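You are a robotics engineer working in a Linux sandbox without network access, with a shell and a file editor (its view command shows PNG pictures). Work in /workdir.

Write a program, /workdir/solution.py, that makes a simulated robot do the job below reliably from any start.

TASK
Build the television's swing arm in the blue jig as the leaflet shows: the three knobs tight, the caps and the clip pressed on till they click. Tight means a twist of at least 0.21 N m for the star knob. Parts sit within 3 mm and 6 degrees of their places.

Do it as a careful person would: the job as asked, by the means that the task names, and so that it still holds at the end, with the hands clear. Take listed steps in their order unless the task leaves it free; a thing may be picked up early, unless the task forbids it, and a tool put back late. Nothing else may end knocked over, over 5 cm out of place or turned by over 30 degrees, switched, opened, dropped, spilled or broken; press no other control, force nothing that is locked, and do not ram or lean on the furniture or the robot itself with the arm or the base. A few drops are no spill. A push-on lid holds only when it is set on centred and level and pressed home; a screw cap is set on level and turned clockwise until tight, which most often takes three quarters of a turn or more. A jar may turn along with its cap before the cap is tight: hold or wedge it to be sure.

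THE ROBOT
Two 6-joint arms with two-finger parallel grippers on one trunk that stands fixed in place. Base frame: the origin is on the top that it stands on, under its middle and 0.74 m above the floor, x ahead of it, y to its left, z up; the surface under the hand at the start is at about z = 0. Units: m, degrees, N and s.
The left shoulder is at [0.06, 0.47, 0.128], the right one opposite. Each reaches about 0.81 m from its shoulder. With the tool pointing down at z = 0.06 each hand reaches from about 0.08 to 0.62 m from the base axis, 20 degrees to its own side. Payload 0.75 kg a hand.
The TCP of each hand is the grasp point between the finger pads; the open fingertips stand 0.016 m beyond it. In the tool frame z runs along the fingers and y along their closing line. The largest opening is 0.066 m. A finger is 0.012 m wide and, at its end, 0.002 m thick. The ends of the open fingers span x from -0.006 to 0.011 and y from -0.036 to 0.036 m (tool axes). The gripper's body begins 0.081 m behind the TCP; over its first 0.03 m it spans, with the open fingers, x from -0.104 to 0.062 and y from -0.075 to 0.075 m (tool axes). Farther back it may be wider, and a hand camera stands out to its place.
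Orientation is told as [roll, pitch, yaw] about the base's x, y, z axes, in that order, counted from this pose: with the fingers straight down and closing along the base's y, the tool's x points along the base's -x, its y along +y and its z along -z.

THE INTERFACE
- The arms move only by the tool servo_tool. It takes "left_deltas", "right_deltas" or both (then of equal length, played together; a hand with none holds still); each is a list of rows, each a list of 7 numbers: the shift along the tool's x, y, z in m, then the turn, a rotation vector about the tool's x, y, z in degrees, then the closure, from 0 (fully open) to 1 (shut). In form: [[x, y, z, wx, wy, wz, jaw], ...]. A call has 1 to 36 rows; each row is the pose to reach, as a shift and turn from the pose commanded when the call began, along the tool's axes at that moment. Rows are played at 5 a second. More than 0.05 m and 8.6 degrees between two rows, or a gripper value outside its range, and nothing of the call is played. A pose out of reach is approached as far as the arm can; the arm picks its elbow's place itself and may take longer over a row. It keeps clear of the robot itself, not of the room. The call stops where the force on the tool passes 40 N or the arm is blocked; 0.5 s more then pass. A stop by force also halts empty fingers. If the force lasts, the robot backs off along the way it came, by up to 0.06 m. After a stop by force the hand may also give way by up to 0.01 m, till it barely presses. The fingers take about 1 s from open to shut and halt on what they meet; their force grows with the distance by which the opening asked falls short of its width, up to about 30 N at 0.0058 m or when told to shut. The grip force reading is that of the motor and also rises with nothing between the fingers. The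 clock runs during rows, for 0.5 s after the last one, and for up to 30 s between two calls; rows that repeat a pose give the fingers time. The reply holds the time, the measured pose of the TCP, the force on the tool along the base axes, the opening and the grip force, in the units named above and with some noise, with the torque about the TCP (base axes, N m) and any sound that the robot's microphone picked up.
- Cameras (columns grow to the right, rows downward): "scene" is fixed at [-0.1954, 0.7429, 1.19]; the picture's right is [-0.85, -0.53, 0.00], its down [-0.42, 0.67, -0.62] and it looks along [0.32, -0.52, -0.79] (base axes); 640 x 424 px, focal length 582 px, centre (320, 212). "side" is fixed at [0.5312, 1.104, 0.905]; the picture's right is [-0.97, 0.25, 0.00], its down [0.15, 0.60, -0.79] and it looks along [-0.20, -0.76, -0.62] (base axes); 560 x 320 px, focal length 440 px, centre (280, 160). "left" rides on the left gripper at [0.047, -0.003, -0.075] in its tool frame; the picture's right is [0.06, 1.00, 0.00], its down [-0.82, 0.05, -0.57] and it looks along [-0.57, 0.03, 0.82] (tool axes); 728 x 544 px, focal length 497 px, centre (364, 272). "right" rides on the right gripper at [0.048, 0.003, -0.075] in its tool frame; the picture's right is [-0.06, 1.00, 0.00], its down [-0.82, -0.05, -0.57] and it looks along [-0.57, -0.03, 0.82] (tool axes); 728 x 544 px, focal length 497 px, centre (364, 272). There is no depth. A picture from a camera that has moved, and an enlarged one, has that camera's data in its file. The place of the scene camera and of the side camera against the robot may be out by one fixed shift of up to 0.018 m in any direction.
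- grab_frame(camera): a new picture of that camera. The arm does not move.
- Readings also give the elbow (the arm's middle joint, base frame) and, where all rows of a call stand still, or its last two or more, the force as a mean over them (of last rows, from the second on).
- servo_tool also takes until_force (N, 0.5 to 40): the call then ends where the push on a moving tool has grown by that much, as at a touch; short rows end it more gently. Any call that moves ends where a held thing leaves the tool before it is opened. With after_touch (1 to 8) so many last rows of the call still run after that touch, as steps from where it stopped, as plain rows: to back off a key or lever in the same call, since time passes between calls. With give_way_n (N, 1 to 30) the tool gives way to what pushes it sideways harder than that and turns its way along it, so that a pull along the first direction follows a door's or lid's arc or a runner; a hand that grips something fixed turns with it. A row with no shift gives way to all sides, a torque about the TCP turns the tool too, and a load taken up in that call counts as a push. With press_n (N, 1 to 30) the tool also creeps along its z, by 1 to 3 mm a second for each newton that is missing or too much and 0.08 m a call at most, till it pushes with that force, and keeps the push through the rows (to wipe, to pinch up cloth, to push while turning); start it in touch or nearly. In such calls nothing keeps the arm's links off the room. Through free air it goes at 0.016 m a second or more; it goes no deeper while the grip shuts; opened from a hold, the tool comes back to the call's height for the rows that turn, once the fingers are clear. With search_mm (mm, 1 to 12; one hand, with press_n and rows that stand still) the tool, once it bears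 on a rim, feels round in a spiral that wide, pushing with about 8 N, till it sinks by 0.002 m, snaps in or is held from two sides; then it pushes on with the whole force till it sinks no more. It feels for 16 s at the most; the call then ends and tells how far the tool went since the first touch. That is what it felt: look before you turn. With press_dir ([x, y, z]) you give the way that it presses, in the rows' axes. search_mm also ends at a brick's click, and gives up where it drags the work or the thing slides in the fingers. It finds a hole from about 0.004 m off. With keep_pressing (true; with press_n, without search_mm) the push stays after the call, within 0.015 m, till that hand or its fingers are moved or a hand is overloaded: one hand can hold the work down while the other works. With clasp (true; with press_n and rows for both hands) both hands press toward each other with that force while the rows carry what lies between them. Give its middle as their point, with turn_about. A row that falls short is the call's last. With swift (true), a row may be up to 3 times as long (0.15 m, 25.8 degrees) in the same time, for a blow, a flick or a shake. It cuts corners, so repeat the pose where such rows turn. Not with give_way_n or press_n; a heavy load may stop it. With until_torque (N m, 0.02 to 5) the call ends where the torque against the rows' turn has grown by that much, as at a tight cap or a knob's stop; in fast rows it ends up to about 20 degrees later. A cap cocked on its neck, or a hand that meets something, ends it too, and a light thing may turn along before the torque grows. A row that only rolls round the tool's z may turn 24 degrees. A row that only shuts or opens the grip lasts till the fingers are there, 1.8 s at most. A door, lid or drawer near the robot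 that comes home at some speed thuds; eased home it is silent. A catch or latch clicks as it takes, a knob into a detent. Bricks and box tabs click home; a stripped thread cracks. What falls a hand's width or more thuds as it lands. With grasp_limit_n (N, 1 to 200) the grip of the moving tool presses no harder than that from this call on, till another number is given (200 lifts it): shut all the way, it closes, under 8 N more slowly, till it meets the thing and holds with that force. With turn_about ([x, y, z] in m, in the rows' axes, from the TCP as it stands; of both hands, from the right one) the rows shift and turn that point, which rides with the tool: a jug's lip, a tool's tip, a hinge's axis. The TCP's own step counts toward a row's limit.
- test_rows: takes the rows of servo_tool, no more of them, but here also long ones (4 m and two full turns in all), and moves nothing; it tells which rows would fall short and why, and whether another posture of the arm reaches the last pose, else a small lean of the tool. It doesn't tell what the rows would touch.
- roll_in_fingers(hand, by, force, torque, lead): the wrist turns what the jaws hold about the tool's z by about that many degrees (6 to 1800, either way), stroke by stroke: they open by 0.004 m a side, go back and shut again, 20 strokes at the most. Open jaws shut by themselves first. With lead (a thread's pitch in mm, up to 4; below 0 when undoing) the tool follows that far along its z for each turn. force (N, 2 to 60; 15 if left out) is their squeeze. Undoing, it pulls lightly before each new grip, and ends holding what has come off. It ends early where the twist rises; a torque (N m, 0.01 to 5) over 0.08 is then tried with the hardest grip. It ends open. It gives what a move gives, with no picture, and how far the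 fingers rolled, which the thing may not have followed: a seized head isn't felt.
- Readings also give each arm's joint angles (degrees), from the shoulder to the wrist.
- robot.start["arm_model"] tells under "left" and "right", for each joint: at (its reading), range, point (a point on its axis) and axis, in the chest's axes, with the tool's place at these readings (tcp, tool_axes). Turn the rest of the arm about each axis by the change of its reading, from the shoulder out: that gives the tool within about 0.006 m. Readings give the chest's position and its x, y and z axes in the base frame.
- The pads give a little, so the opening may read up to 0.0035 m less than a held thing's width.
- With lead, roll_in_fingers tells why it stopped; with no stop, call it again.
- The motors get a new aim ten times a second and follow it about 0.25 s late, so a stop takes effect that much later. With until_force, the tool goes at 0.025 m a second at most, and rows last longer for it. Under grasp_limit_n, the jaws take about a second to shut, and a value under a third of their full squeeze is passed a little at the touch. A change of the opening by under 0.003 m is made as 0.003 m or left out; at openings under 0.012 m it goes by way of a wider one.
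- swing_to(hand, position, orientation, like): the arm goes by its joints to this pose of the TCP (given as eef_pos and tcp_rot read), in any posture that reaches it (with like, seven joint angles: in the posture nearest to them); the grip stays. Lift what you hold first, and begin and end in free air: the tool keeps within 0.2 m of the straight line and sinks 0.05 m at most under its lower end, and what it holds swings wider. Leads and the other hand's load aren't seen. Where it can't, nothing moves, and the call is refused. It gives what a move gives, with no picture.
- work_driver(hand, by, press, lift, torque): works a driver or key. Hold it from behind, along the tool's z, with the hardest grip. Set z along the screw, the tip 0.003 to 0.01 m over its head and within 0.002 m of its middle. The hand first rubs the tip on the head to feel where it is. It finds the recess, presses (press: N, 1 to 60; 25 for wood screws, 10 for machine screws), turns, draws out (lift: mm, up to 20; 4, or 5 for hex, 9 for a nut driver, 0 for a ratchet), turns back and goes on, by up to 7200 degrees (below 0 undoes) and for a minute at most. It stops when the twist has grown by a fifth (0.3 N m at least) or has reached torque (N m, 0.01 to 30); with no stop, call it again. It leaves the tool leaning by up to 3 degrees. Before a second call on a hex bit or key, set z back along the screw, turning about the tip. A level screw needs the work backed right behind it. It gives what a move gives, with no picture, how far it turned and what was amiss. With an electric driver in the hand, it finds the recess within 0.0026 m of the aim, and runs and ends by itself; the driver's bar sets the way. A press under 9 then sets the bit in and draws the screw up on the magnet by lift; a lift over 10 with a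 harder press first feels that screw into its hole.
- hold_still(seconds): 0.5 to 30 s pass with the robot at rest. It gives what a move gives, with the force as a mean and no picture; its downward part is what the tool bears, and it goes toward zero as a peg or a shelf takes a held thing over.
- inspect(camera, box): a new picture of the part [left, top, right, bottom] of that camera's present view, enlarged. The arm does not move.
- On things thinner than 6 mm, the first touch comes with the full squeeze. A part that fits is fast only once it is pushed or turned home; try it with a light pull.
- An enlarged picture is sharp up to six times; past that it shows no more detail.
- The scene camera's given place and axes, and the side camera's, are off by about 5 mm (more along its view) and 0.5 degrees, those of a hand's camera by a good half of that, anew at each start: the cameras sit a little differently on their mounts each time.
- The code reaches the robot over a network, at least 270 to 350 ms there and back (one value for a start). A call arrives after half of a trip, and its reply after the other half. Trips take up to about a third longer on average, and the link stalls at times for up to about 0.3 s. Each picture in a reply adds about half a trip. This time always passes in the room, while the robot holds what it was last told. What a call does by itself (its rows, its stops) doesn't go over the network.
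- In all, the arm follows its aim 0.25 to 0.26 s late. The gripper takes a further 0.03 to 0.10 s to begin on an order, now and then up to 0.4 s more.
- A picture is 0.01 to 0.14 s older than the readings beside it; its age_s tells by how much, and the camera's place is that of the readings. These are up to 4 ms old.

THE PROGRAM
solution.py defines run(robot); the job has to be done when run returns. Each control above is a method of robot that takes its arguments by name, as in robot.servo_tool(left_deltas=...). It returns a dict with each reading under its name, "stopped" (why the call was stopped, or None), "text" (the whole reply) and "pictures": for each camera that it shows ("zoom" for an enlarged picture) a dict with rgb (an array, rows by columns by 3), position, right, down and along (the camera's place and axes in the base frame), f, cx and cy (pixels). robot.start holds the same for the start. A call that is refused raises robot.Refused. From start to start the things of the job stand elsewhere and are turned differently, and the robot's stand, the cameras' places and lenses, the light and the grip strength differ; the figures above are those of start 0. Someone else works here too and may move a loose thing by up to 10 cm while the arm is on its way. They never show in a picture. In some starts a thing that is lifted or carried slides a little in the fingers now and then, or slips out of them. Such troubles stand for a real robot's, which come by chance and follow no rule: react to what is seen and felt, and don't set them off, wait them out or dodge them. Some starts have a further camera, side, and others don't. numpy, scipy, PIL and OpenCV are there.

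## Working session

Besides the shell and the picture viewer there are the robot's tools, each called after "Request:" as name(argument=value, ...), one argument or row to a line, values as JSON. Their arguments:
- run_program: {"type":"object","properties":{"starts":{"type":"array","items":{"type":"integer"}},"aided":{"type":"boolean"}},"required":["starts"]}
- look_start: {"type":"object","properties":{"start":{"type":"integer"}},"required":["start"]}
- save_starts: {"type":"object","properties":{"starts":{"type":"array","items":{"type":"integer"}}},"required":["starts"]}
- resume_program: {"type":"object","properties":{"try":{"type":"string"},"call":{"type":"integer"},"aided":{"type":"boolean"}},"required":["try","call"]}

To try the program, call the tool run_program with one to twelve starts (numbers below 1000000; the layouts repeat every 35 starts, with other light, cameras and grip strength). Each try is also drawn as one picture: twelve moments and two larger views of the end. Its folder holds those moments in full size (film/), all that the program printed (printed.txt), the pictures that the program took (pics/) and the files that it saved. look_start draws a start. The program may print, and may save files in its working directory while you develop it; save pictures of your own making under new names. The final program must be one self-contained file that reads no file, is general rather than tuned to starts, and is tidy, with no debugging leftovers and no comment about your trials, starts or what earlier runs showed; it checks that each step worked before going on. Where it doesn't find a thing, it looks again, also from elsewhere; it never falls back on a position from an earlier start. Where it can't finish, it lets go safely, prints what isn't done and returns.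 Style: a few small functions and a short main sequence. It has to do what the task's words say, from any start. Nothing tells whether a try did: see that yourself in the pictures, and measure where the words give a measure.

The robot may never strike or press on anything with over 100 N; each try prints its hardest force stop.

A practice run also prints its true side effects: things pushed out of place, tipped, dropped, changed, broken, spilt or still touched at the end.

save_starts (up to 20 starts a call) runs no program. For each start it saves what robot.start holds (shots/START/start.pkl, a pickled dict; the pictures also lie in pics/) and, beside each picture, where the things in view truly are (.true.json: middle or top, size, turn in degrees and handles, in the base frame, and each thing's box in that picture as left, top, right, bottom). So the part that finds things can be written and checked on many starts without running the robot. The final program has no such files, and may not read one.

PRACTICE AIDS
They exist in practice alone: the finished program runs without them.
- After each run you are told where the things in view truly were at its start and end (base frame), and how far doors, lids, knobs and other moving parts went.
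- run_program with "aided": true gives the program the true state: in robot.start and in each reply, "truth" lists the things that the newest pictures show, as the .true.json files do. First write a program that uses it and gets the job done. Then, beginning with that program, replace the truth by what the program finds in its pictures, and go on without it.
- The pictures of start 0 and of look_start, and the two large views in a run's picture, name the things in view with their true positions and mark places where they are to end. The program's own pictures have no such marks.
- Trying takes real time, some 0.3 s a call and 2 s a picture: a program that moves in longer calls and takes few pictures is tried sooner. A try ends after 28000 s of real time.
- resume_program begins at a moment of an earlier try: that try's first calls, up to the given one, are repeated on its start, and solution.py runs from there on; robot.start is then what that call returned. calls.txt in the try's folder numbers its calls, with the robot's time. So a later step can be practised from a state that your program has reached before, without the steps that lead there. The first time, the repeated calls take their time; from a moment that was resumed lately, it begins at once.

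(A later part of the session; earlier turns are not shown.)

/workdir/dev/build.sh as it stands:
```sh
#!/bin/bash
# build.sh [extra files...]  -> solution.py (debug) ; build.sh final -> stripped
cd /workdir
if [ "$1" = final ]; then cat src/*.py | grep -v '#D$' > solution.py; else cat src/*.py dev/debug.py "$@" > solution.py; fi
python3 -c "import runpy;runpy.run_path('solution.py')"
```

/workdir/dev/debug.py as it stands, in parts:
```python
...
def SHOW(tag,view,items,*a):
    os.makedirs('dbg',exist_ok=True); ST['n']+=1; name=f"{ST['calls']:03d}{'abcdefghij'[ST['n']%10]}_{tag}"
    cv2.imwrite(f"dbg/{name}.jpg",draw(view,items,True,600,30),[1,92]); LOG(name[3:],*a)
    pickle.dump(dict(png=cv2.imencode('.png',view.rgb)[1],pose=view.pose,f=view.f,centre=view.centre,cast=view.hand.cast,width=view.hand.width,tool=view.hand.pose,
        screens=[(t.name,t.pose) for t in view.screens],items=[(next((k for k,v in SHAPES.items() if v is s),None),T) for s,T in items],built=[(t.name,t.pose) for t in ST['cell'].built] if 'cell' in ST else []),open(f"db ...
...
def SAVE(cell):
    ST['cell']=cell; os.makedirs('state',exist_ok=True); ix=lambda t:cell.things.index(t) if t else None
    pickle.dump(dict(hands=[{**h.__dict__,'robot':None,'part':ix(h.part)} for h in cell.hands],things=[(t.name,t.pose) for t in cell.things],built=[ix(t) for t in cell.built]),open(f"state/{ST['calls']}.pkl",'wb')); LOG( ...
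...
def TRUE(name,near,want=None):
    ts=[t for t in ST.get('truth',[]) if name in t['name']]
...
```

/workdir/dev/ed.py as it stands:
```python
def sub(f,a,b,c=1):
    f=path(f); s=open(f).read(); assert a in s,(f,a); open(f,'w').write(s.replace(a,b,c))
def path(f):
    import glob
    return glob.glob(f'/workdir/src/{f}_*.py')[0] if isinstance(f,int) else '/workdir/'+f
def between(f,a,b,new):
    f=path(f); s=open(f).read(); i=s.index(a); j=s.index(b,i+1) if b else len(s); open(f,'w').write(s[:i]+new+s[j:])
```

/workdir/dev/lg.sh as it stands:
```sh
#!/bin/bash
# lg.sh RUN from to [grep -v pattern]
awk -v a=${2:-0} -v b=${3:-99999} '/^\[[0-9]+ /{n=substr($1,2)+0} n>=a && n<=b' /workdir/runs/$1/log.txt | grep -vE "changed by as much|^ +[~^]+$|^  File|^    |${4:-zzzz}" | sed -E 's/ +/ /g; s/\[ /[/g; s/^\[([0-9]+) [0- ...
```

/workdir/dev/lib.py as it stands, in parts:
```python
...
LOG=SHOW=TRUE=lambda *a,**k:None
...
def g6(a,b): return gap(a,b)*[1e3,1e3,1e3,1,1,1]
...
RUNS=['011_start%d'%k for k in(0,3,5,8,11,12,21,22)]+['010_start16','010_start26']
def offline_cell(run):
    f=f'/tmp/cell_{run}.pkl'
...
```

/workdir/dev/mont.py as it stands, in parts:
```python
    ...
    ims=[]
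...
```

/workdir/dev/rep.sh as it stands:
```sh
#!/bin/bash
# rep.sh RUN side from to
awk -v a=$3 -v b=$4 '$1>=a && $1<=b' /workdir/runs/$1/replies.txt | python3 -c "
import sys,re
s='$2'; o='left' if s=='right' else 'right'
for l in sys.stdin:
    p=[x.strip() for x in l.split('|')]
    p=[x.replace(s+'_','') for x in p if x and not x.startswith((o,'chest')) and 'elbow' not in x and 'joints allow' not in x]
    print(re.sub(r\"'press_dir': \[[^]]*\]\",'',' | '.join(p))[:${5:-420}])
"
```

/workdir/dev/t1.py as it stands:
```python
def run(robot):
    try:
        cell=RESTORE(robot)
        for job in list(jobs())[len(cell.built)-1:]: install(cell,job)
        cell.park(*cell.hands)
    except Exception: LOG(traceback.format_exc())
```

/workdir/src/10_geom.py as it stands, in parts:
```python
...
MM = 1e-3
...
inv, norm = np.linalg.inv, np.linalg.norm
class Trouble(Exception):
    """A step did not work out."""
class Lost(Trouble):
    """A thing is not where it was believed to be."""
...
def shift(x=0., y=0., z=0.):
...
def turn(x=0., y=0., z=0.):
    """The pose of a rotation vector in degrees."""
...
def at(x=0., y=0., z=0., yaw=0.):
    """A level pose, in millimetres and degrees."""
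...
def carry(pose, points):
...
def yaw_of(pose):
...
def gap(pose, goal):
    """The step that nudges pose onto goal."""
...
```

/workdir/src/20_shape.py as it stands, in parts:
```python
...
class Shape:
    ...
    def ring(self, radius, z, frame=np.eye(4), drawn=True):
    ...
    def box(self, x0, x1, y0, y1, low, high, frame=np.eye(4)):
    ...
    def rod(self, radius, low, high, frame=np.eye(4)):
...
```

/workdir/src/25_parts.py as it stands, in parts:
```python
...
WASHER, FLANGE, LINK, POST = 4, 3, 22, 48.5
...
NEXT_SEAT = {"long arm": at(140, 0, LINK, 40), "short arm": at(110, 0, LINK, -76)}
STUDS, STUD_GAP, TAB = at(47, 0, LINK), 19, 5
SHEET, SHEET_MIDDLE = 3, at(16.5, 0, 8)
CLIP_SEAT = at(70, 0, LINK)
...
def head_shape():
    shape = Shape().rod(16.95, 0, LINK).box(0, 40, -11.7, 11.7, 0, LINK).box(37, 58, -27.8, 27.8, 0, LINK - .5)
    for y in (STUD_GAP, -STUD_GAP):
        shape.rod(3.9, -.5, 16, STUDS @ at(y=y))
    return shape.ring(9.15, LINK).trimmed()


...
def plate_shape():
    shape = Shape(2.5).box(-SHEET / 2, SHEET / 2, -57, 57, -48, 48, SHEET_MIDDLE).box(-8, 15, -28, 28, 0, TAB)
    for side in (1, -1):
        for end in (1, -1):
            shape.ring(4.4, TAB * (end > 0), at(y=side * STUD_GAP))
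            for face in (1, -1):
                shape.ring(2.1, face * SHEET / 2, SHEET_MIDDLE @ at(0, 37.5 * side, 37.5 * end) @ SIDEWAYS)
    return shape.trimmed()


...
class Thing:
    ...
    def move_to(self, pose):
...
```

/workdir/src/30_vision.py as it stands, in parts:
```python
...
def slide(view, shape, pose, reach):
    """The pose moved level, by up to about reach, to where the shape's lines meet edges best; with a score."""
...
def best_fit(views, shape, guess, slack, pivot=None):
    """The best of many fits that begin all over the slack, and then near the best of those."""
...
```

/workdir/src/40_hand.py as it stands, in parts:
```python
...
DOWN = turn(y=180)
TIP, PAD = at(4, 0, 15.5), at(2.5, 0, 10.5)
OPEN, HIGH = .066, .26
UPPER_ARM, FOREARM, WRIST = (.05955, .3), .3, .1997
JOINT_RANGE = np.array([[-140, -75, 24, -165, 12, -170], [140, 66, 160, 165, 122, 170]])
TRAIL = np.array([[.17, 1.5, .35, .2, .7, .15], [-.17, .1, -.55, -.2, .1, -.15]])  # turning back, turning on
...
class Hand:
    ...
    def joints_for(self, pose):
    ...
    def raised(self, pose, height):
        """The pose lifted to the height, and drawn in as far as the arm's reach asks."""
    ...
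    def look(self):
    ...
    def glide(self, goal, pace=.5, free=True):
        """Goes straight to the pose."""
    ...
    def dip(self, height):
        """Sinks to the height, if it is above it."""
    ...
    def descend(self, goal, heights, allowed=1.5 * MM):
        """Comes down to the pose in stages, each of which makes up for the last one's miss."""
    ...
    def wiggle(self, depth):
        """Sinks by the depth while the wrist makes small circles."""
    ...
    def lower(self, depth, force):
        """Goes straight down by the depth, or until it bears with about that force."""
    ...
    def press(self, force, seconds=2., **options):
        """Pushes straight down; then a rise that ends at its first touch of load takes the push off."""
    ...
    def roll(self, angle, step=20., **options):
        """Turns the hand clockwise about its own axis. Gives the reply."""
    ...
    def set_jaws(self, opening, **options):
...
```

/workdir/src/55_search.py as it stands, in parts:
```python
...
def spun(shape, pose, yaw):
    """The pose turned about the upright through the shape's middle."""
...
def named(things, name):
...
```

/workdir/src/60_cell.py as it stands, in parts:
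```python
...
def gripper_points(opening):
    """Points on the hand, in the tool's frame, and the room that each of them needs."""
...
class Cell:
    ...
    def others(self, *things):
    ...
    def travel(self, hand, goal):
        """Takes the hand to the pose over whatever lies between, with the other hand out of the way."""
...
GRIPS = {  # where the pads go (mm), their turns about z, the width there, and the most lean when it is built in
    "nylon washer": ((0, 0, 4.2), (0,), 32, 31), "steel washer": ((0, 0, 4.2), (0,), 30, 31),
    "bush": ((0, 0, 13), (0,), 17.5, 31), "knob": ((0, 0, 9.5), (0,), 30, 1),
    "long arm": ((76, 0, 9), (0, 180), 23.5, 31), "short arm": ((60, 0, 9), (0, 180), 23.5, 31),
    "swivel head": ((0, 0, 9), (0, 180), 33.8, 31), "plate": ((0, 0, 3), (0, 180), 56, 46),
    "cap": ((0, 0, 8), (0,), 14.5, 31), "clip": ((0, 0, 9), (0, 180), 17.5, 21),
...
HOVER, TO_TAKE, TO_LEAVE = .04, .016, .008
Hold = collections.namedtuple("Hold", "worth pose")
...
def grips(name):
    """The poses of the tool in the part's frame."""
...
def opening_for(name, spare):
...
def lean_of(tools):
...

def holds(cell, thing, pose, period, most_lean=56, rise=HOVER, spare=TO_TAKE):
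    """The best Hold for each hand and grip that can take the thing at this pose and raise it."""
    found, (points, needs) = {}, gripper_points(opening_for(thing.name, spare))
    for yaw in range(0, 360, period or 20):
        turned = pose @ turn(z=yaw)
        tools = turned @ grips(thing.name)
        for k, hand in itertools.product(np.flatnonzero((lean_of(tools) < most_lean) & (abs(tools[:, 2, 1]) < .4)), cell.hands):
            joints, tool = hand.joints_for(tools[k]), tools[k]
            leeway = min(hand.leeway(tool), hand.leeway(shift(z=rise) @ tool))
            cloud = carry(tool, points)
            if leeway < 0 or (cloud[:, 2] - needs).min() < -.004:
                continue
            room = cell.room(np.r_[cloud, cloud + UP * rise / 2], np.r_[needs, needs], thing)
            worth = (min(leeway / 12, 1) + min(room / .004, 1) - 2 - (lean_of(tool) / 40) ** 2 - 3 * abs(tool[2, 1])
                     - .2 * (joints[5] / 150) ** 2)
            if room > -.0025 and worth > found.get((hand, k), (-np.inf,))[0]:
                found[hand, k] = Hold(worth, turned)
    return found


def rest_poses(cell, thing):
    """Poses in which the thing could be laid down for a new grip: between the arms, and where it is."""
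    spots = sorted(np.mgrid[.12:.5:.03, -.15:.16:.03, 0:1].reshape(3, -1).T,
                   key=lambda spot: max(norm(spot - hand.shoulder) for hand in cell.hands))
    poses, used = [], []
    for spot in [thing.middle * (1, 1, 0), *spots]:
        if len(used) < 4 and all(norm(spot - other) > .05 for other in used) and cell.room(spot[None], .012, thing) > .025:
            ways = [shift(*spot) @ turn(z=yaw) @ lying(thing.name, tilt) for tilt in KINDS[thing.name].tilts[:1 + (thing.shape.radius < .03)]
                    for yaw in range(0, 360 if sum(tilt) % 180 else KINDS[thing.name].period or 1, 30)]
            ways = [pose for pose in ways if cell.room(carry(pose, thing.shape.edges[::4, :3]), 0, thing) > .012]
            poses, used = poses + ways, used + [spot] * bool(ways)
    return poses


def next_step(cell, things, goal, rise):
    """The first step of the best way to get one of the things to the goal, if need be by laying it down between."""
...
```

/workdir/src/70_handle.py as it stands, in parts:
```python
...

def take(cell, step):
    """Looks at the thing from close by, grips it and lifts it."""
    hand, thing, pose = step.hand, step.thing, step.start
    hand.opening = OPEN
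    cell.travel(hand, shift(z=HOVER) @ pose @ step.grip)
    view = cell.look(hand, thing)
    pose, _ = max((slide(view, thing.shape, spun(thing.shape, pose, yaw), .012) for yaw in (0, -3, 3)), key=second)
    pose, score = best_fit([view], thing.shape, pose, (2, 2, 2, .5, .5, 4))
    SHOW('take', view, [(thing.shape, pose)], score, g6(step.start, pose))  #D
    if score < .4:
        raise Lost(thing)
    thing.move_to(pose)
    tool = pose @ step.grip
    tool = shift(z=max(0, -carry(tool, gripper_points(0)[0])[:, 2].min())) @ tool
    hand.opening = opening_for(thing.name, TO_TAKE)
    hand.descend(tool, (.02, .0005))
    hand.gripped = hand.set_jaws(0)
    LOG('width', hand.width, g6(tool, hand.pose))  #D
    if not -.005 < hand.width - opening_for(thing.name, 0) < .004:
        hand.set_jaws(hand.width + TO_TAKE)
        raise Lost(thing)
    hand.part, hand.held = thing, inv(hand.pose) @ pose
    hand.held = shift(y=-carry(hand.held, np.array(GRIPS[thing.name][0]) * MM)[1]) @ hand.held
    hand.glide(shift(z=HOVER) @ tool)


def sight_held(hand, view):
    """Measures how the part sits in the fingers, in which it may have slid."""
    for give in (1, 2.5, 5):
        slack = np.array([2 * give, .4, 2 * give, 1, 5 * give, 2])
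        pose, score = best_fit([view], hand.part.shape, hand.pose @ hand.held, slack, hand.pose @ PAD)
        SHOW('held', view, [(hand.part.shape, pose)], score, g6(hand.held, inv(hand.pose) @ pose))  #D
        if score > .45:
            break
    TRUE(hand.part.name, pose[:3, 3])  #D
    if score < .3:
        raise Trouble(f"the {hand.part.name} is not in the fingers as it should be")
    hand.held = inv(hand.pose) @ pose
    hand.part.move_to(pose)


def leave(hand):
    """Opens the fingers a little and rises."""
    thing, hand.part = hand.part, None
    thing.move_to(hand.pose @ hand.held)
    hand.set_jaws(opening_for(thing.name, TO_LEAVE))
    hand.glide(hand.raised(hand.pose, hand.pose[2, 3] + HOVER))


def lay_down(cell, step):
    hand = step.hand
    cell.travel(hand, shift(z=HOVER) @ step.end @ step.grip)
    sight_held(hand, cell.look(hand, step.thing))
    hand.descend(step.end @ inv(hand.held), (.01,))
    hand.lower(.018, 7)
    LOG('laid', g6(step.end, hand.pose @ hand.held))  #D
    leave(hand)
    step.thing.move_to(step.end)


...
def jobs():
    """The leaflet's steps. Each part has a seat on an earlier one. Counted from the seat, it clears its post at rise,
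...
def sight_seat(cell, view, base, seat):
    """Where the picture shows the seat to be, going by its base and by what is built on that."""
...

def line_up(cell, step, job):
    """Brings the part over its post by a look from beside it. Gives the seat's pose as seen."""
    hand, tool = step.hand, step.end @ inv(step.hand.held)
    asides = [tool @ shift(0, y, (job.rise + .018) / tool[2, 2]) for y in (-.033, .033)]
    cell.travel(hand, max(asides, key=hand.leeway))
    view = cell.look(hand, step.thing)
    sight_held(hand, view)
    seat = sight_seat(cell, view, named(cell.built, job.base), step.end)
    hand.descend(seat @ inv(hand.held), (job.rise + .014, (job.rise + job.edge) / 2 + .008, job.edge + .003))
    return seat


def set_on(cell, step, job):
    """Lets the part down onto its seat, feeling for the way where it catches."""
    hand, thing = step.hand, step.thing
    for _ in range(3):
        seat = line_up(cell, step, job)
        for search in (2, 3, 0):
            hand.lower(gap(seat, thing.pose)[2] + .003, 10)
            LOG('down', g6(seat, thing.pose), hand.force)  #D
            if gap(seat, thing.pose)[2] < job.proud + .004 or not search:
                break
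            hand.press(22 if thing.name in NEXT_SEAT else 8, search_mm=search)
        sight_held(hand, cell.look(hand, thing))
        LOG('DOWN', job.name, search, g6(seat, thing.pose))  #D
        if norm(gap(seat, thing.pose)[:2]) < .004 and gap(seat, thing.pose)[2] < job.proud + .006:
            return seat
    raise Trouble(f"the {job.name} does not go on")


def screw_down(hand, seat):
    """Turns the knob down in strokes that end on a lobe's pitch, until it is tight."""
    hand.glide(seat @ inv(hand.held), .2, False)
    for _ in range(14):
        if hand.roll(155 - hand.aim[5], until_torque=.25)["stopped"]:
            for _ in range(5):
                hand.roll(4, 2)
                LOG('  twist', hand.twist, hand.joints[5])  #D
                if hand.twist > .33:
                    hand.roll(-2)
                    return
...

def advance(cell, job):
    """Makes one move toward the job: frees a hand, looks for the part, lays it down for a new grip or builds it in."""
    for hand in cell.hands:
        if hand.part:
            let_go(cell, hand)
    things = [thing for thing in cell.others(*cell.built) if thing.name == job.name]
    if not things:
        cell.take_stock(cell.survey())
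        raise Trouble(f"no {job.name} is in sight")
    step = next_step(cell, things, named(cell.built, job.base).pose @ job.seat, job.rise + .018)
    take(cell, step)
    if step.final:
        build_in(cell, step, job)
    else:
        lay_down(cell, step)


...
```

```bash
cd /workdir/dev; python3 - <<'EOF'
from ed import *
sub(25,"STUDS, STUD_GAP, TAB = at(47, 0, LINK), 19, 5\nSHEET, SHEET_MIDDLE = 3, at(16.5, 0, 8)","STUDS, STUD_GAP, TAB = at(47, 0, LINK), 19, 5.5\nSHEET, SHEET_MIDDLE = 3.4, at(15.3, 0, 8)")
sub(25,".box(-8, 15, -28, 28, 0, TAB)",".box(-9, 13.6, -28, 28, 0, TAB)")
sub(25,"shape.ring(4.4, TAB","shape.ring(4.25, TAB")
sub(25,"shape.ring(2.1, face * SHEET / 2, SHEET_MIDDLE @ at(0, 37.5 * side, 37.5 * end)","shape.ring(2.3, face * SHEET / 2, SHEET_MIDDLE @ at(0, 38 * side, 38 * end)")
sub(25,"shape.rod(3.9, -.5, 16, STUDS","shape.rod(3.9, -.5, 16.5, STUDS")
sub(40,"[[-140, -75, 24, -165, 12, -170], [140, 66, 160, 165, 122, 170]]","[[-140, -75, 22, -165, 12, -170], [140, 66, 160, 165, 123, 170]]")
sub(60,'"plate": ((0, 0, 3), (0, 180), 56, 46)','"plate": ((-1, 0, 3), (180,), 56, 81)')
between(60,"def holds(","def rest_poses(",'''def worth_of(cell, hand, tool, opening, thing, rise=HOVER):
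    """How well the hand stands at this pose, from zero down, or None if it cannot come and go there."""
    ways = [tool, shift(z=rise) @ tool, tool @ shift(z=-min(rise, HOVER))]
    points, needs = gripper_points(opening)
    if hand.leeway(tool) < 0 or (carry(tool, points)[:, 2] - needs).min() < -.004:
        return None
    leeway = min(map(hand.leeway, ways))
    room = cell.room(np.concatenate([carry(way, points) for way in ways]), np.tile(needs, 3), thing)
    worth = min(leeway / 12, 1) + min(room / .004, 1) - 2 - (lean_of(tool) / 40) ** 2 - .2 * (hand.joints_for(tool)[5] / 150) ** 2
    return worth if leeway > 0 and room > -.0025 else None


def holds(cell, thing, pose, period, most_lean=66, rise=HOVER, spare=TO_TAKE):
    """The best Hold for each hand and grip that can take the thing at this pose and raise it."""
    found = {}
    for yaw in range(0, 360, period or 20):
        turned = pose @ turn(z=yaw)
        tools = turned @ grips(thing.name)
        for k, hand in itertools.product(np.flatnonzero((lean_of(tools) < most_lean) & (abs(tools[:, 2, 1]) < .4)), cell.hands):
            worth = worth_of(cell, hand, tools[k], opening_for(thing.name, spare), thing, rise)
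            if worth is not None and worth - 3 * abs(tools[k, 2, 1]) > found.get((hand, k), (-np.inf,))[0]:
                found[hand, k] = Hold(worth - 3 * abs(tools[k, 2, 1]), turned)
    return found


''')
sub(60,"np.mgrid[.12:.5:.03, -.15:.16:.03, 0:1]","np.mgrid[.11:.5:.02, -.24:.25:.03, 0:1]")
between(70,"def take(","def sight_held(",'''def sight(cell, hand, thing, pose, grip):
    """Takes the hand to just behind the grip and looks whether, and exactly how, the thing lies there."""
    hand.opening = OPEN
    cell.travel(hand, pose @ grip @ shift(z=-HOVER))
    view = cell.look(hand, thing)
    seen, _ = max((slide(view, thing.shape, spun(thing.shape, pose, yaw), .012) for yaw in (0, -3, 3)), key=second)
    seen, score = best_fit([view], thing.shape, seen, (2, 2, 2, .5, .5, 4))
    SHOW('take', view, [(thing.shape, seen)], score, g6(pose, seen))  #D
    if score < .45:
        raise Lost(thing)
    thing.move_to(seen)


def seize(hand, thing, grip):
    """Comes down on the thing and grips it."""
    tool = thing.pose @ grip
    hand.opening = opening_for(thing.name, TO_TAKE)
    hand.descend(shift(z=max(0, -carry(tool, gripper_points(0)[0])[:, 2].min())) @ tool, (.02, .005), 2 * MM)
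    hand.gripped = hand.set_jaws(0)
    LOG('width', hand.width, g6(tool, hand.pose))  #D
    if not -.005 < hand.width - opening_for(thing.name, 0) < .004:
        hand.set_jaws(hand.width + TO_TAKE)
        raise Lost(thing)
    hand.part, hand.held = thing, inv(hand.pose) @ thing.pose
    hand.held = shift(y=-carry(hand.held, np.array(GRIPS[thing.name][0]) * MM)[1]) @ hand.held


def take(cell, step):
    sight(cell, step.hand, step.thing, step.start, step.grip)
    seize(step.hand, step.thing, step.grip)
    step.hand.glide(shift(z=HOVER) @ step.hand.pose)


''')
between(70,"def leave(","def lay_down(",'''def leave(hand, thing):
    """Opens the fingers a little and rises."""
    hand.part = None
    thing.move_to(hand.pose @ hand.held)
    hand.set_jaws(opening_for(thing.name, TO_LEAVE))
    hand.glide(hand.raised(hand.pose, hand.pose[2, 3] + HOVER))


''')
sub(70,"    leave(hand)\n    step.thing.move_to","    leave(hand, step.thing)\n    step.thing.move_to")
sub(70,"    leave(hand)\n    raise Lost","    leave(hand, thing)\n    raise Lost")
sub(70,"""    hand.descend(step.end @ inv(hand.held), (.01,))
    hand.lower(.018, 7)
""","""    hand.descend(shift(z=-MM) @ step.end @ inv(hand.held), (.02, .006), 3 * MM)
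""")
between(70,"def line_up(","def advance(",'''def line_up(cell, step, job):
    """Brings the part over its post by a look from beside it, and wiggles it on. Gives the seat's pose as seen."""
    hand, tool = step.hand, shift(z=job.rise + .018) @ step.end @ inv(step.hand.held)
    cell.travel(hand, max((tool @ shift(y=y) for y in (-.033, .033)), key=hand.leeway))
    view = cell.look(hand, step.thing)
    sight_held(hand, view)
    seat = sight_seat(cell, view, named(cell.built, job.base), step.end)
    spare = job.rise - job.edge
    hand.descend(shift(z=job.edge + MM) @ seat @ inv(hand.held), (spare + .016, spare / 2 + .01, .005), MM)
    hand.wiggle(gap(seat, step.thing.pose)[2] - job.edge + .005)
    LOG('wiggled', g6(seat, step.thing.pose) - (0, 0, job.edge / MM, 0, 0, 0))  #D
    return seat


def feel_down(hand, job, seat):
    """Lets the part sink along its post, feeling for the way where it catches. Light parts tip under a firm push."""
    if job.name in NEXT_SEAT:
        hand.lower(gap(seat, hand.part.pose)[2] + .003, 10)
        hand.press(22, search_mm=2)
    elif gap(seat, hand.part.pose)[2] > job.proud + MM:
        hand.press(2, search_mm=3)
    LOG('down', g6(seat, hand.part.pose))  #D


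def set_on(cell, step, job):
    """Gets the part down onto its seat. Gives the seat's pose as seen."""
    for _ in range(4):
        seat = line_up(cell, step, job)
        for _ in range(2):
            feel_down(step.hand, job, seat)
            sight_held(step.hand, cell.look(step.hand, step.thing))
            LOG('DOWN', job.name, g6(seat, step.thing.pose))  #D
            miss = gap(seat, step.thing.pose)
            if norm(miss[:2]) < .004 and miss[2] < job.proud + .005:
                return seat
            if norm(miss[:2]) > .002:
                break
    raise Trouble(f"the {job.name} does not go on")


def screw_down(hand, seat):
    """Turns the knob down in strokes that end on a lobe's pitch, until it is tight."""
    hand.part = None
    for stroke in range(14):
        if hand.roll(155 - hand.aim[5], until_torque=.25)["stopped"]:
            for _ in range(8):
                hand.roll(3, 2)
                LOG('  twist', hand.twist, hand.joints[5])  #D
                if hand.twist > .33:
                    hand.roll(-2)
                    return True
        LOG('  stroke', hand.twist, g6(seat, hand.pose @ at(z=15.5))[:3], hand.width)  #D
        hand.set_jaws(opening_for("knob", .014))
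        hand.roll(-60 * ((hand.aim[5] + 160) // 60), 23)
        if gap(seat, hand.pose @ TIP)[2] < .0025:
            hand.glide(shift(z=.012) @ hand.pose, .2)
        hand.dip(seat[2, 3] + TIP[2, 3] + max(.007, .011 - stroke * MM))
        hand.set_jaws(0)
    return False


def fasten(hand, job, seat):
    """Screws down a knob, or presses a cap or the clip till it clicks. Tells whether that worked."""
    if job.name == "knob":
        return screw_down(hand, seat)
    for force in (20, 30):
        if job.proud and not hand.clicks:
            hand.press(force, 3)
            LOG('clicks', hand.clicks, g6(seat, hand.pose @ hand.held))  #D
    return hand.clicks or not job.proud


def sits(cell, hand, thing, seat):
    """Looks whether the part that was just let go lies level and all the way down on its seat."""
    view = cell.look(hand, thing)
    guesses = [shift(*seat[:3, 3]) @ turn(z=yaw_of(thing.pose)), thing.pose]
    pose, score = max((best_fit([view], thing.shape, guess, (1, 1, 3, 2, 2, 3), guess) for guess in guesses), key=second)
    SHOW('sits', view, [(thing.shape, pose)], score, g6(guesses[0], pose))  #D
    TRUE(thing.name, thing.middle, carry(seat, thing.shape.middle))  #D
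    if score < .4:
        raise Lost(thing)
    thing.move_to(pose)
    return norm(gap(seat, pose)[:2]) < .003 and gap(seat, pose)[2] < .003 and lean_of(pose @ DOWN) < 5


def build_in(cell, step, job):
    hand, thing = step.hand, step.thing
    hand.clicks = 0
    seat = set_on(cell, step, job)
    for _ in range(3):
        fast = fasten(hand, job, seat)
        leave(hand, thing)
        if sits(cell, hand, thing, seat) and fast:
            thing.move_to(step.end)
            cell.built.append(thing)
            SAVE(cell)  #D
            return
        seize(hand, thing, step.grip)
        feel_down(hand, job, seat)
    raise Trouble(f"the {job.name} does not go home")


''')
EOF
cd ..; dev/build.sh dev/t1.py; echo "017_start7 529" > dev/resume.txt; cat > dev/p1.py <<'EOF'
import lib
from lib import *
def say(*a): print(a[1],a[2][0],round(a[3],1),a[4][:1],'%d>%d'%(a[6],a[8]),*(a[7][:2]*100).astype(int) if not a[4] else '',end=' | ')
lib.LOG=say
first=int(sys.argv[1])
for run in sys.argv[2:] or RUNS:
    c=offline_cell(run); print('\n',run,end=' ')
    for n,job in enumerate(jobs()):
        t=time.time(); goal=named(c.built,job.base).pose@job.seat; ts=[x for x in c.others(*c.built) if x.name==job.name]
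        try:
          for k in range(4*(n>=first)):
            s=next_step(c,ts,goal,job.rise+.018); s.thing.move_to(s.end); ts=[s.thing]
            if s.final: break
        except (Trouble,IndexError) as e: print('FAIL',job.name,'tabdown'*bool(ts and ts[0].pose[2,0]>0),end=' ')
        if ts: ts[0].move_to(goal); c.built.append(ts[0])
        if time.time()-t>8: print('%ds'%(time.time()-t),end=' ')
EOF
cd dev; timeout 560 python3 p1.py 15
```

```text
 011_start0 plate l -5.2  0>0 11 -8 | plate r -4.0 f 60>29 | cap r -0.7 f 10>10 | cap r -1.3 f 19>19 | clip r -4.8  40>49 21 -3 | clip l -0.1 f 0>0 | 19s 
 011_start3 plate l -5.6  30>29 10 6 | plate r -3.0 f 60>30 | cap r -0.6 f 9>10 | cap r -1.2 f 20>20 | clip r -4.9  9>10 16 0 | clip r -3.7  40>49 21 -3 | clip r -0.0 f 0>0 | 32s Traceback (most recent call last):
  File "/workdir/dev/p1.py", line 7, in <module>
    c=offline_cell(run); print('\n',run,end=' ')
  File "/workdir/dev/lib.py", line 81, in offline_cell
    hands,views,jig,truth=calibrated(run); pickle.dump(([h.__dict__ for h in hands],[(t.name,t.pose) for t in find_things(views,find_furniture(hands,views,jig))]),open(f,'wb'))
                                                                                                              ~~~~~~~~~~~^^^^^^^^^^^^^^^^^^^^^^^^^^^^^^^^^^^^^^^
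  File "/workdir/src/55_search.py", line 135, in find_things
    things += find_all(views, name, things, missing)
              ~~~~~~~~^^^^^^^^^^^^^^^^^^^^^^^^^^^^^^
  File "/workdir/src/55_search.py", line 102, in find_all
    LOG(name,[(t.middle.round(3),round(float(s),2)) for t,s in finds])  #D
    ~~~^^^^^^^^^^^^^^^^^^^^^^^^^^^^^^^^^^^^^^^^^^^^^^^^^^^^^^^^^^^^^^^
  File "/workdir/dev/p1.py", line 3, in say
    def say(*a): print(a[1],a[2][0],round(a[3],1),a[4][:1],'%d>%d'%(a[6],a[8]),*(a[7][:2]*100).astype(int) if not a[4] else '',end=' | ')
                            ~^^^
IndexError: tuple index out of range
```

```bash
cd /workdir/dev; sed -i "s/^def say(\*a): print/def say(*a): a[0]=='step' and print/" p1.py; (timeout 1500 python3 p1.py 15 011_start{5,8,11,12,21,22} 010_start{16,26} > /tmp/p1.txt 2>&1 &)
```

```text
(no output)
```

Request:
resume_program(
  try="017_start7",
  call=529,
  aided=true,
)

```text
start 7: the program ran to its end; ended at 1772 s after 210 calls; force stops 0; side effects: sa lock0 is still touched; sa plate is still touched; picture: runs/021_start7/film.png
truly, at the start (base frame, m): nylon washer middle [0.213, -0.214, 0.02], turned 97.0 degrees; flanged bush middle [0.483, -0.358, 0.012], turned -113.0 degrees; long arm middle [0.339, 0.34, 0.035], turned 6.0 degrees; steel washer middle [0.277, -0.207, 0.02], turned 97.0 degrees; nylon washer middle [0.221, -0.278, 0.02], turned 97.0 degrees; flanged bush middle [0.463, -0.04, 0.012], turned 67.0 degrees; short arm middle [0.109, 0.26, 0.035], turned -85.0 degrees; steel washer middle [0.285, -0.27, 0.02], turned 97.0 degrees; nylon washer middle [0.229, -0.341, 0.02], turned 97.0 degrees; flanged bush middle [0.425, -0.131, 0.012], turned -23.0 degrees; swivel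 head middle [0.535, 0.4, 0.02], turned -56.0 degrees; steel washer middle [0.292, -0.334, 0.02], turned 97.0 degrees; television plate middle [0.425, 0.207, 0.013], turned -94.0 degrees; star knob middle [0.39, -0.07, 0.009], turned 95.0 degrees; star knob middle [0.43, -0.201, 0.009], turned 65.0 degrees; star knob middle [0.096, -0.207, 0.009], turned 138.0 degrees
truly, at the end (base frame, m): nylon washer middle [0.301, -0.031, 0.096], turned 101.0 degrees; flanged bush middle [0.253, 0.068, 0.079], turned -48.0 degrees; long arm middle [0.27, 0.136, 0.077], turned -104.0 degrees; steel washer middle [0.301, -0.03, 0.125], turned 43.0 degrees; nylon washer middle [0.253, 0.068, 0.065], turned 132.0 degrees; flanged bush middle [0.288, 0.205, 0.05], turned 27.0 degrees; short arm middle [0.277, 0.018, 0.106], turned -63.0 degrees; steel washer middle [0.252, 0.068, 0.094], turned 123.0 degrees; nylon washer middle [0.288, 0.206, 0.036], turned 126.0 degrees; flanged bush middle [0.302, -0.03, 0.109], turned 9.0 degrees; swivel head middle [0.286, -0.043, 0.12], turned -142.0 degrees; steel washer middle [0.288, 0.204, 0.066], turned 121.0 degrees; television plate middle [0.263, -0.061, 0.13], turned -142.0 degrees; star knob middle [0.3, -0.031, 0.135], turned 113.0 degrees; star knob middle [0.252, 0.068, 0.105], turned -11.0 degrees; star knob middle [0.288, 0.205, 0.077], turned -15.0 degrees
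```

```bash
cd /workdir; cat /tmp/p1.txt; echo; dev/lg.sh 021_start7 0 9999 "stage|again|eased|pressed|dipped" | cut -c1-125 | head -70
```

```text
 011_start5 FAIL plate  cap r -0.2 f 0>0 | cap r -1.1 f 29>30 | clip r -5.0  0>0 15 2 | clip l -3.8  50>39 11 6 | clip r -0.0 f 0>0 | 38s 
 011_start8 FAIL plate tabdown cap l -1.6  0>0 17 0 | cap r -0.6 f 10>10 | 13s cap l -1.7 f 10>10 | 11s clip l -4.9  0>0 44 34 | clip l -3.8  45>44 44 34 | clip l -0.0 f 0>0 | 31s 
 011_start11 FAIL plate tabdown cap l -1.7  0>0 17 0 | cap r -0.7 f 10>10 | 12s cap l -1.6 f 10>10 | 11s clip l -5.2  0>0 50 15 | clip l -4.1  40>49 17 0 | clip l -0.0 f 0>0 | 32s 
 011_start12 plate l -4.7  0>0 14 14 | plate r -3.4 f 50>39 | cap r -0.6 f 9>10 | cap r -0.6 f 9>10 | clip l -3.8  40>50 15 3 | clip r -0.0 f 0>0 | 12s 
 011_start21 plate l -8.3  18>20 13 0 | plate l -6.3  19>19 11 -5 | plate r -4.0 f 60>30 | cap r -1.2 f 19>20 | cap l -1.7  10>10 17 0 | cap r -0.6 f 10>10 | 13s clip r -3.8  44>44 21 -3 | clip l -0.1 f 0>0 | 18s 
 011_start22 FAIL plate tabdown cap r -0.7 f 10>10 | cap r -1.4 f 19>19 | 10s clip r -4.1  29>59 38 -21 | clip r -0.1 f 0>0 | 16s 
 010_start16 FAIL plate tabdown cap r -0.6 f 9>10 | cap r -0.6 f 9>10 | clip l -4.8  0>0 45 6 | clip r -3.7  45>44 21 -3 | clip l -0.1 f 0>0 | 35s 
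 010_start26 plate r -6.1  22>20 12 0 | plate l -3.4 f 30>59 | cap r -0.7 f 10>10 | cap l -1.6  0>0 17 0 | cap r -0.6 f 10>10 | 13s clip l -5.3  0>0 17 0 | clip l -4.2  50>39 21 3 | clip l -0.2 f 0>0 | 40s 
529 step plate left -3.02 final [0.426 0.215 0.014] 45.9534 [0.266 -0.06 0.12 ] 45.0 [-54.591 39.237 60.282 -44.837 76.413 -8
534 a_take 0.5745 [-0.6 0.1 -0.6 -0.8 -0.6 -0.5]
540 width 0.0558 [0.2 0.5 0.3 0. -0.1 0.1]
544 a_held 0.647 [0.6 0. -1. -0.2 0.1 0. ]
544 TRUE television plate [0.244, -0.036, 0.174] -140.0 tilt 1 [0.124, 0.223] 
544 b_work 0.5025 [-2.1 -0.7 1. 0.7 -0.2 -2. ]
551 wiggled [-0.1 -1. 1.3 -0.9 0.5 -0. ]
552 down [2.3 0.6 4.7 0.4 2.5 -0.5]
553 a_held 0.6469 [-0. 0. 0. -0. -0. -0.1]
553 TRUE television plate [0.265, -0.061, 0.134] -142.0 tilt 3 [0.083, 0.184] 
553 DOWN plate [2. 0.5 4.2 0.4 2.6 -0.4]
556 a_sits 0.6267 [2. 0.8 -0.4 1. -2. 0. ]
556 TRUE television plate [0.264, -0.061, 0.13] -142.0 tilt 2 [0.081, 0.179] ERR [3. 1.8 1.1]
556 SAVED 16 built
556 step cap right -0.71 final [0.165 -0.055 -0.001] 9.6644 [0.279 -0.074 0.126] 10.0 [58.722 28.267 65.891 2.371 98.193 18.7
561 a_take 0.8969 [0.5 0.9 2.6 -0.1 0.2 2.9]
565 width 0.0138 [0.2 -1.7 -3.1 -0.3 0. 0.2]
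569 a_held 0.8272 [-0.1 0.1 0.8 0.2 0.3 0.1]
569 b_work 0.6153 [-0.5 1.2 -0.7 1.3 -2. -1.9]
576 wiggled [0.7 -1.1 -5.3 -0.5 0.2 0. ]
578 down [1.2 1.1 6.3 -2. 0.8 -0.1]
579 a_held 0.725 [1. 0. -0.9 0.1 2.3 0.1]
579 DOWN cap [0.3 0.9 7.2 -3.5 2.4 -0.1]
580 SOUND heard: snap
581 clicks 0 [1.6 1.8 2.4 -1.4 1.3 -0.3]
583 SOUND heard: pop
583 clicks 0 [2. 1.9 2.4 1.1 -0.4 -0.4]
584 SOUND heard: snap
586 a_sits 0.6175 [2.2 2.6 0.9 1.9 -0.2 -0. ]
590 width 0.0147 [1.3 -1. -1.4 -0.1 -0.2 -0.1]
590 down [2.2 2.6 0.9 0.6 1.9 -0.4]
592 clicks 0 [3.7 1.7 0.4 2.1 1. -0.5]
594 clicks 0 [4.5 2.8 0.3 4.4 -0.5 0.4]
597 a_sits 0.6734 [2.9 3.6 0.6 6.4 -2.6 0. ]
601 width 0.015 [0.2 -1.9 -1.6 -0.2 0.1 0.1]
601 down [2.9 3.6 0.6 5.2 -0.6 0.3]
603 clicks 0 [4.5 3.2 -0.2 6.5 -1.5 0.9]
604 SOUND heard: pop
605 clicks 0 [8.3 6.1 -0.1 9.3 -3.6 0.8]
606 SOUND heard: snap
608 a_sits 0.8146 [4. 4.7 1.5 14.9 -9. 0.4]
613 width 0.0135 [1.6 1.6 -0.4 0.4 -0.6 0.6]
613 down [4. 4.7 1.5 13.6 -7. 0.8]
613 TROUBLE the cap does not go home
614 SOUND heard: pop
618 TROUBLE the cap has got lost
625 cap [(array([0.411, -0.088, 0.005]), 0.88)]
625 step cap right -0.56 final [0.411 -0.088 -0.001] 9.6616 [0.279 -0.074 0.126] 10.0 [58.722 28.267 65.891 2.371 98.193 18.7
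628 a_take 0.8472 [-0.4 -0.1 1.8 -0.1 -0.2 -0.1]
632 width 0.0141 [-0.8 -1.8 0.9 0.2 -0.2 0. ]
635 a_held 0.8547 [0.4 0.2 0. -0.4 0. -0.3]
635 b_work 0.5999 [-0.6 1.7 -0.7 -0. -0.8 -2.6]
643 wiggled [0.5 0.1 -6.8 -0.4 0.3 0.3]
643 down [0.5 0.1 4.2 -0.4 0.3 0.3]
644 a_held 0.6774 [1.4 0.1 -1. -0.2 7.1 -0.1]
644 DOWN cap [-0.4 -0.1 5.4 -4.7 6. 0.3]
645 SOUND heard: snap
646 clicks 0 [0.4 0.6 -0.1 -3.8 5.7 0.2]
648 clicks 0 [1.1 1.2 -0.3 -1.4 4.1 0.3]
651 a_sits 0.6982 [0.9 0.8 3.7 -1.7 2.9 -0.1]
655 width 0.0138 [0.6 0.5 -3.1 0.1 0.1 -0.4]
655 down [0.9 0.8 3.7 -1.7 3.7 0.3]
657 clicks 0 [1.4 1.1 3.1 -0.1 2.9 0.2]
659 clicks 0 [1.8 1.2 3. 2.1 1.4 -0.1]
662 a_sits 0.735 [1.7 0.6 4.1 -0.5 0.8 -0. ]
666 width 0.0138 [-1.1 -0.8 -1.7 -0.4 -0. 0.3]
666 down [1.7 0.6 4.1 -0.5 1.6 -0.2]
668 clicks 0 [1.9 1.3 3.4 0.8 0.8 -0.3]
670 clicks 0 [2.7 1.9 1.3 3.3 -0.9 -0.5]
673 a_sits 0.6988 [1.8 1.1 4.3 1.2 -1.4 0.4]
```

```bash
cd /workdir; cd runs/021_start7/dbg; python3 /workdir/dev/mont.py 3 520 544b*.jpg 553a*.jpg 556a*.jpg 569b*.jpg 586a*.jpg 651a*.jpg; cd /workdir; dev/rep.sh 021_start7 right 580 584 400 | sed -E 's/joint angles[^|]*\|//; s/clock: //'; dev/rep.sh 021_start7 right 645 645 400 | sed -E 's/joint angles[^|]*\|//'
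```

```text
580 servo_tool {'deltas': 15, 'press_n': 20, } 1420.8 | eef_pos: [0.2891, -0.0771, 0.1454] | tcp_rot: [-1.9, 8.9, 38.0] | ft_force: [3.7, 4.2, 26.7] | mean force: [3.54, 4.12, 21.26] | moment: [-0.16, 0.27, -0.03] | width: 0.0132 | grasp_force: 24.9 |  heard: snap
581 servo_tool {'deltas': 1, 'until_force': 0.5} 1422.1 | eef_pos: [0.2892, -0.077, 0.1454] | tcp_rot: [-1.9, 9.0, 38.0] | ft_force: [-6.0, -10.6, -4.4] | moment: [0.39, -0.2, 0.01] | width: 0.0132 | grasp_force: 24.9 |  stopped in row 1 (right hand): the force on the tool changed by as much as was asked; the commanded pose now lies on
582 servo_tool {'deltas': 15, 'press_n': 30, } 1426.0 | eef_pos: [0.2891, -0.0776, 0.145] | tcp_rot: [-0.9, 6.1, 38.0] | ft_force: [1.0, 0.3, 37.2] | mean force: [1.67, 1.52, 29.87] | moment: [-0.63, 0.31, 0.0] | width: 0.0132 | grasp_force: 24.8 | joint angles: [59.1, 24.2, 0.0, 72.2, 1.4, 89.7, 20.9]
583 servo_tool {'deltas': 1, 'until_force': 0.5} 1427.2 | eef_pos: [0.2891, -0.0776, 0.1451] | tcp_rot: [-0.9, 6.2, 38.1] | ft_force: [-4.9, -7.5, -2.7] | moment: [0.26, -0.17, 0.02] | width: 0.0132 | grasp_force: 24.8 |  heard: pop | stopped in row 1 (right hand): the force on the tool changed by as much as was asked; the commanded po
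584 servo_tool {'deltas': 1} 1428.9 | eef_pos: [0.2881, -0.0773, 0.1457] | tcp_rot: [-0.9, 6.3, 38.1] | ft_force: [-5.2, -8.4, -3.8] | mean force: [-5.24, -8.35, -4.18] | moment: [0.3, -0.09, 0.01] | width: 0.0231 | grasp_force: 0.2 |  heard: snap
645 servo_tool {'deltas': 15, 'press_n': 20, } clock: 1572.4 | eef_pos: [0.2866, -0.0786, 0.146] | tcp_rot: [-2.9, 11.2, 37.1] | ft_force: [4.6, 6.5, 26.7] | mean force: [4.85, 6.21, 24.63] | moment: [-0.06, 0.1, -0.03] | width: 0.0132 | grasp_force: 25.0 |  heard: snap
```

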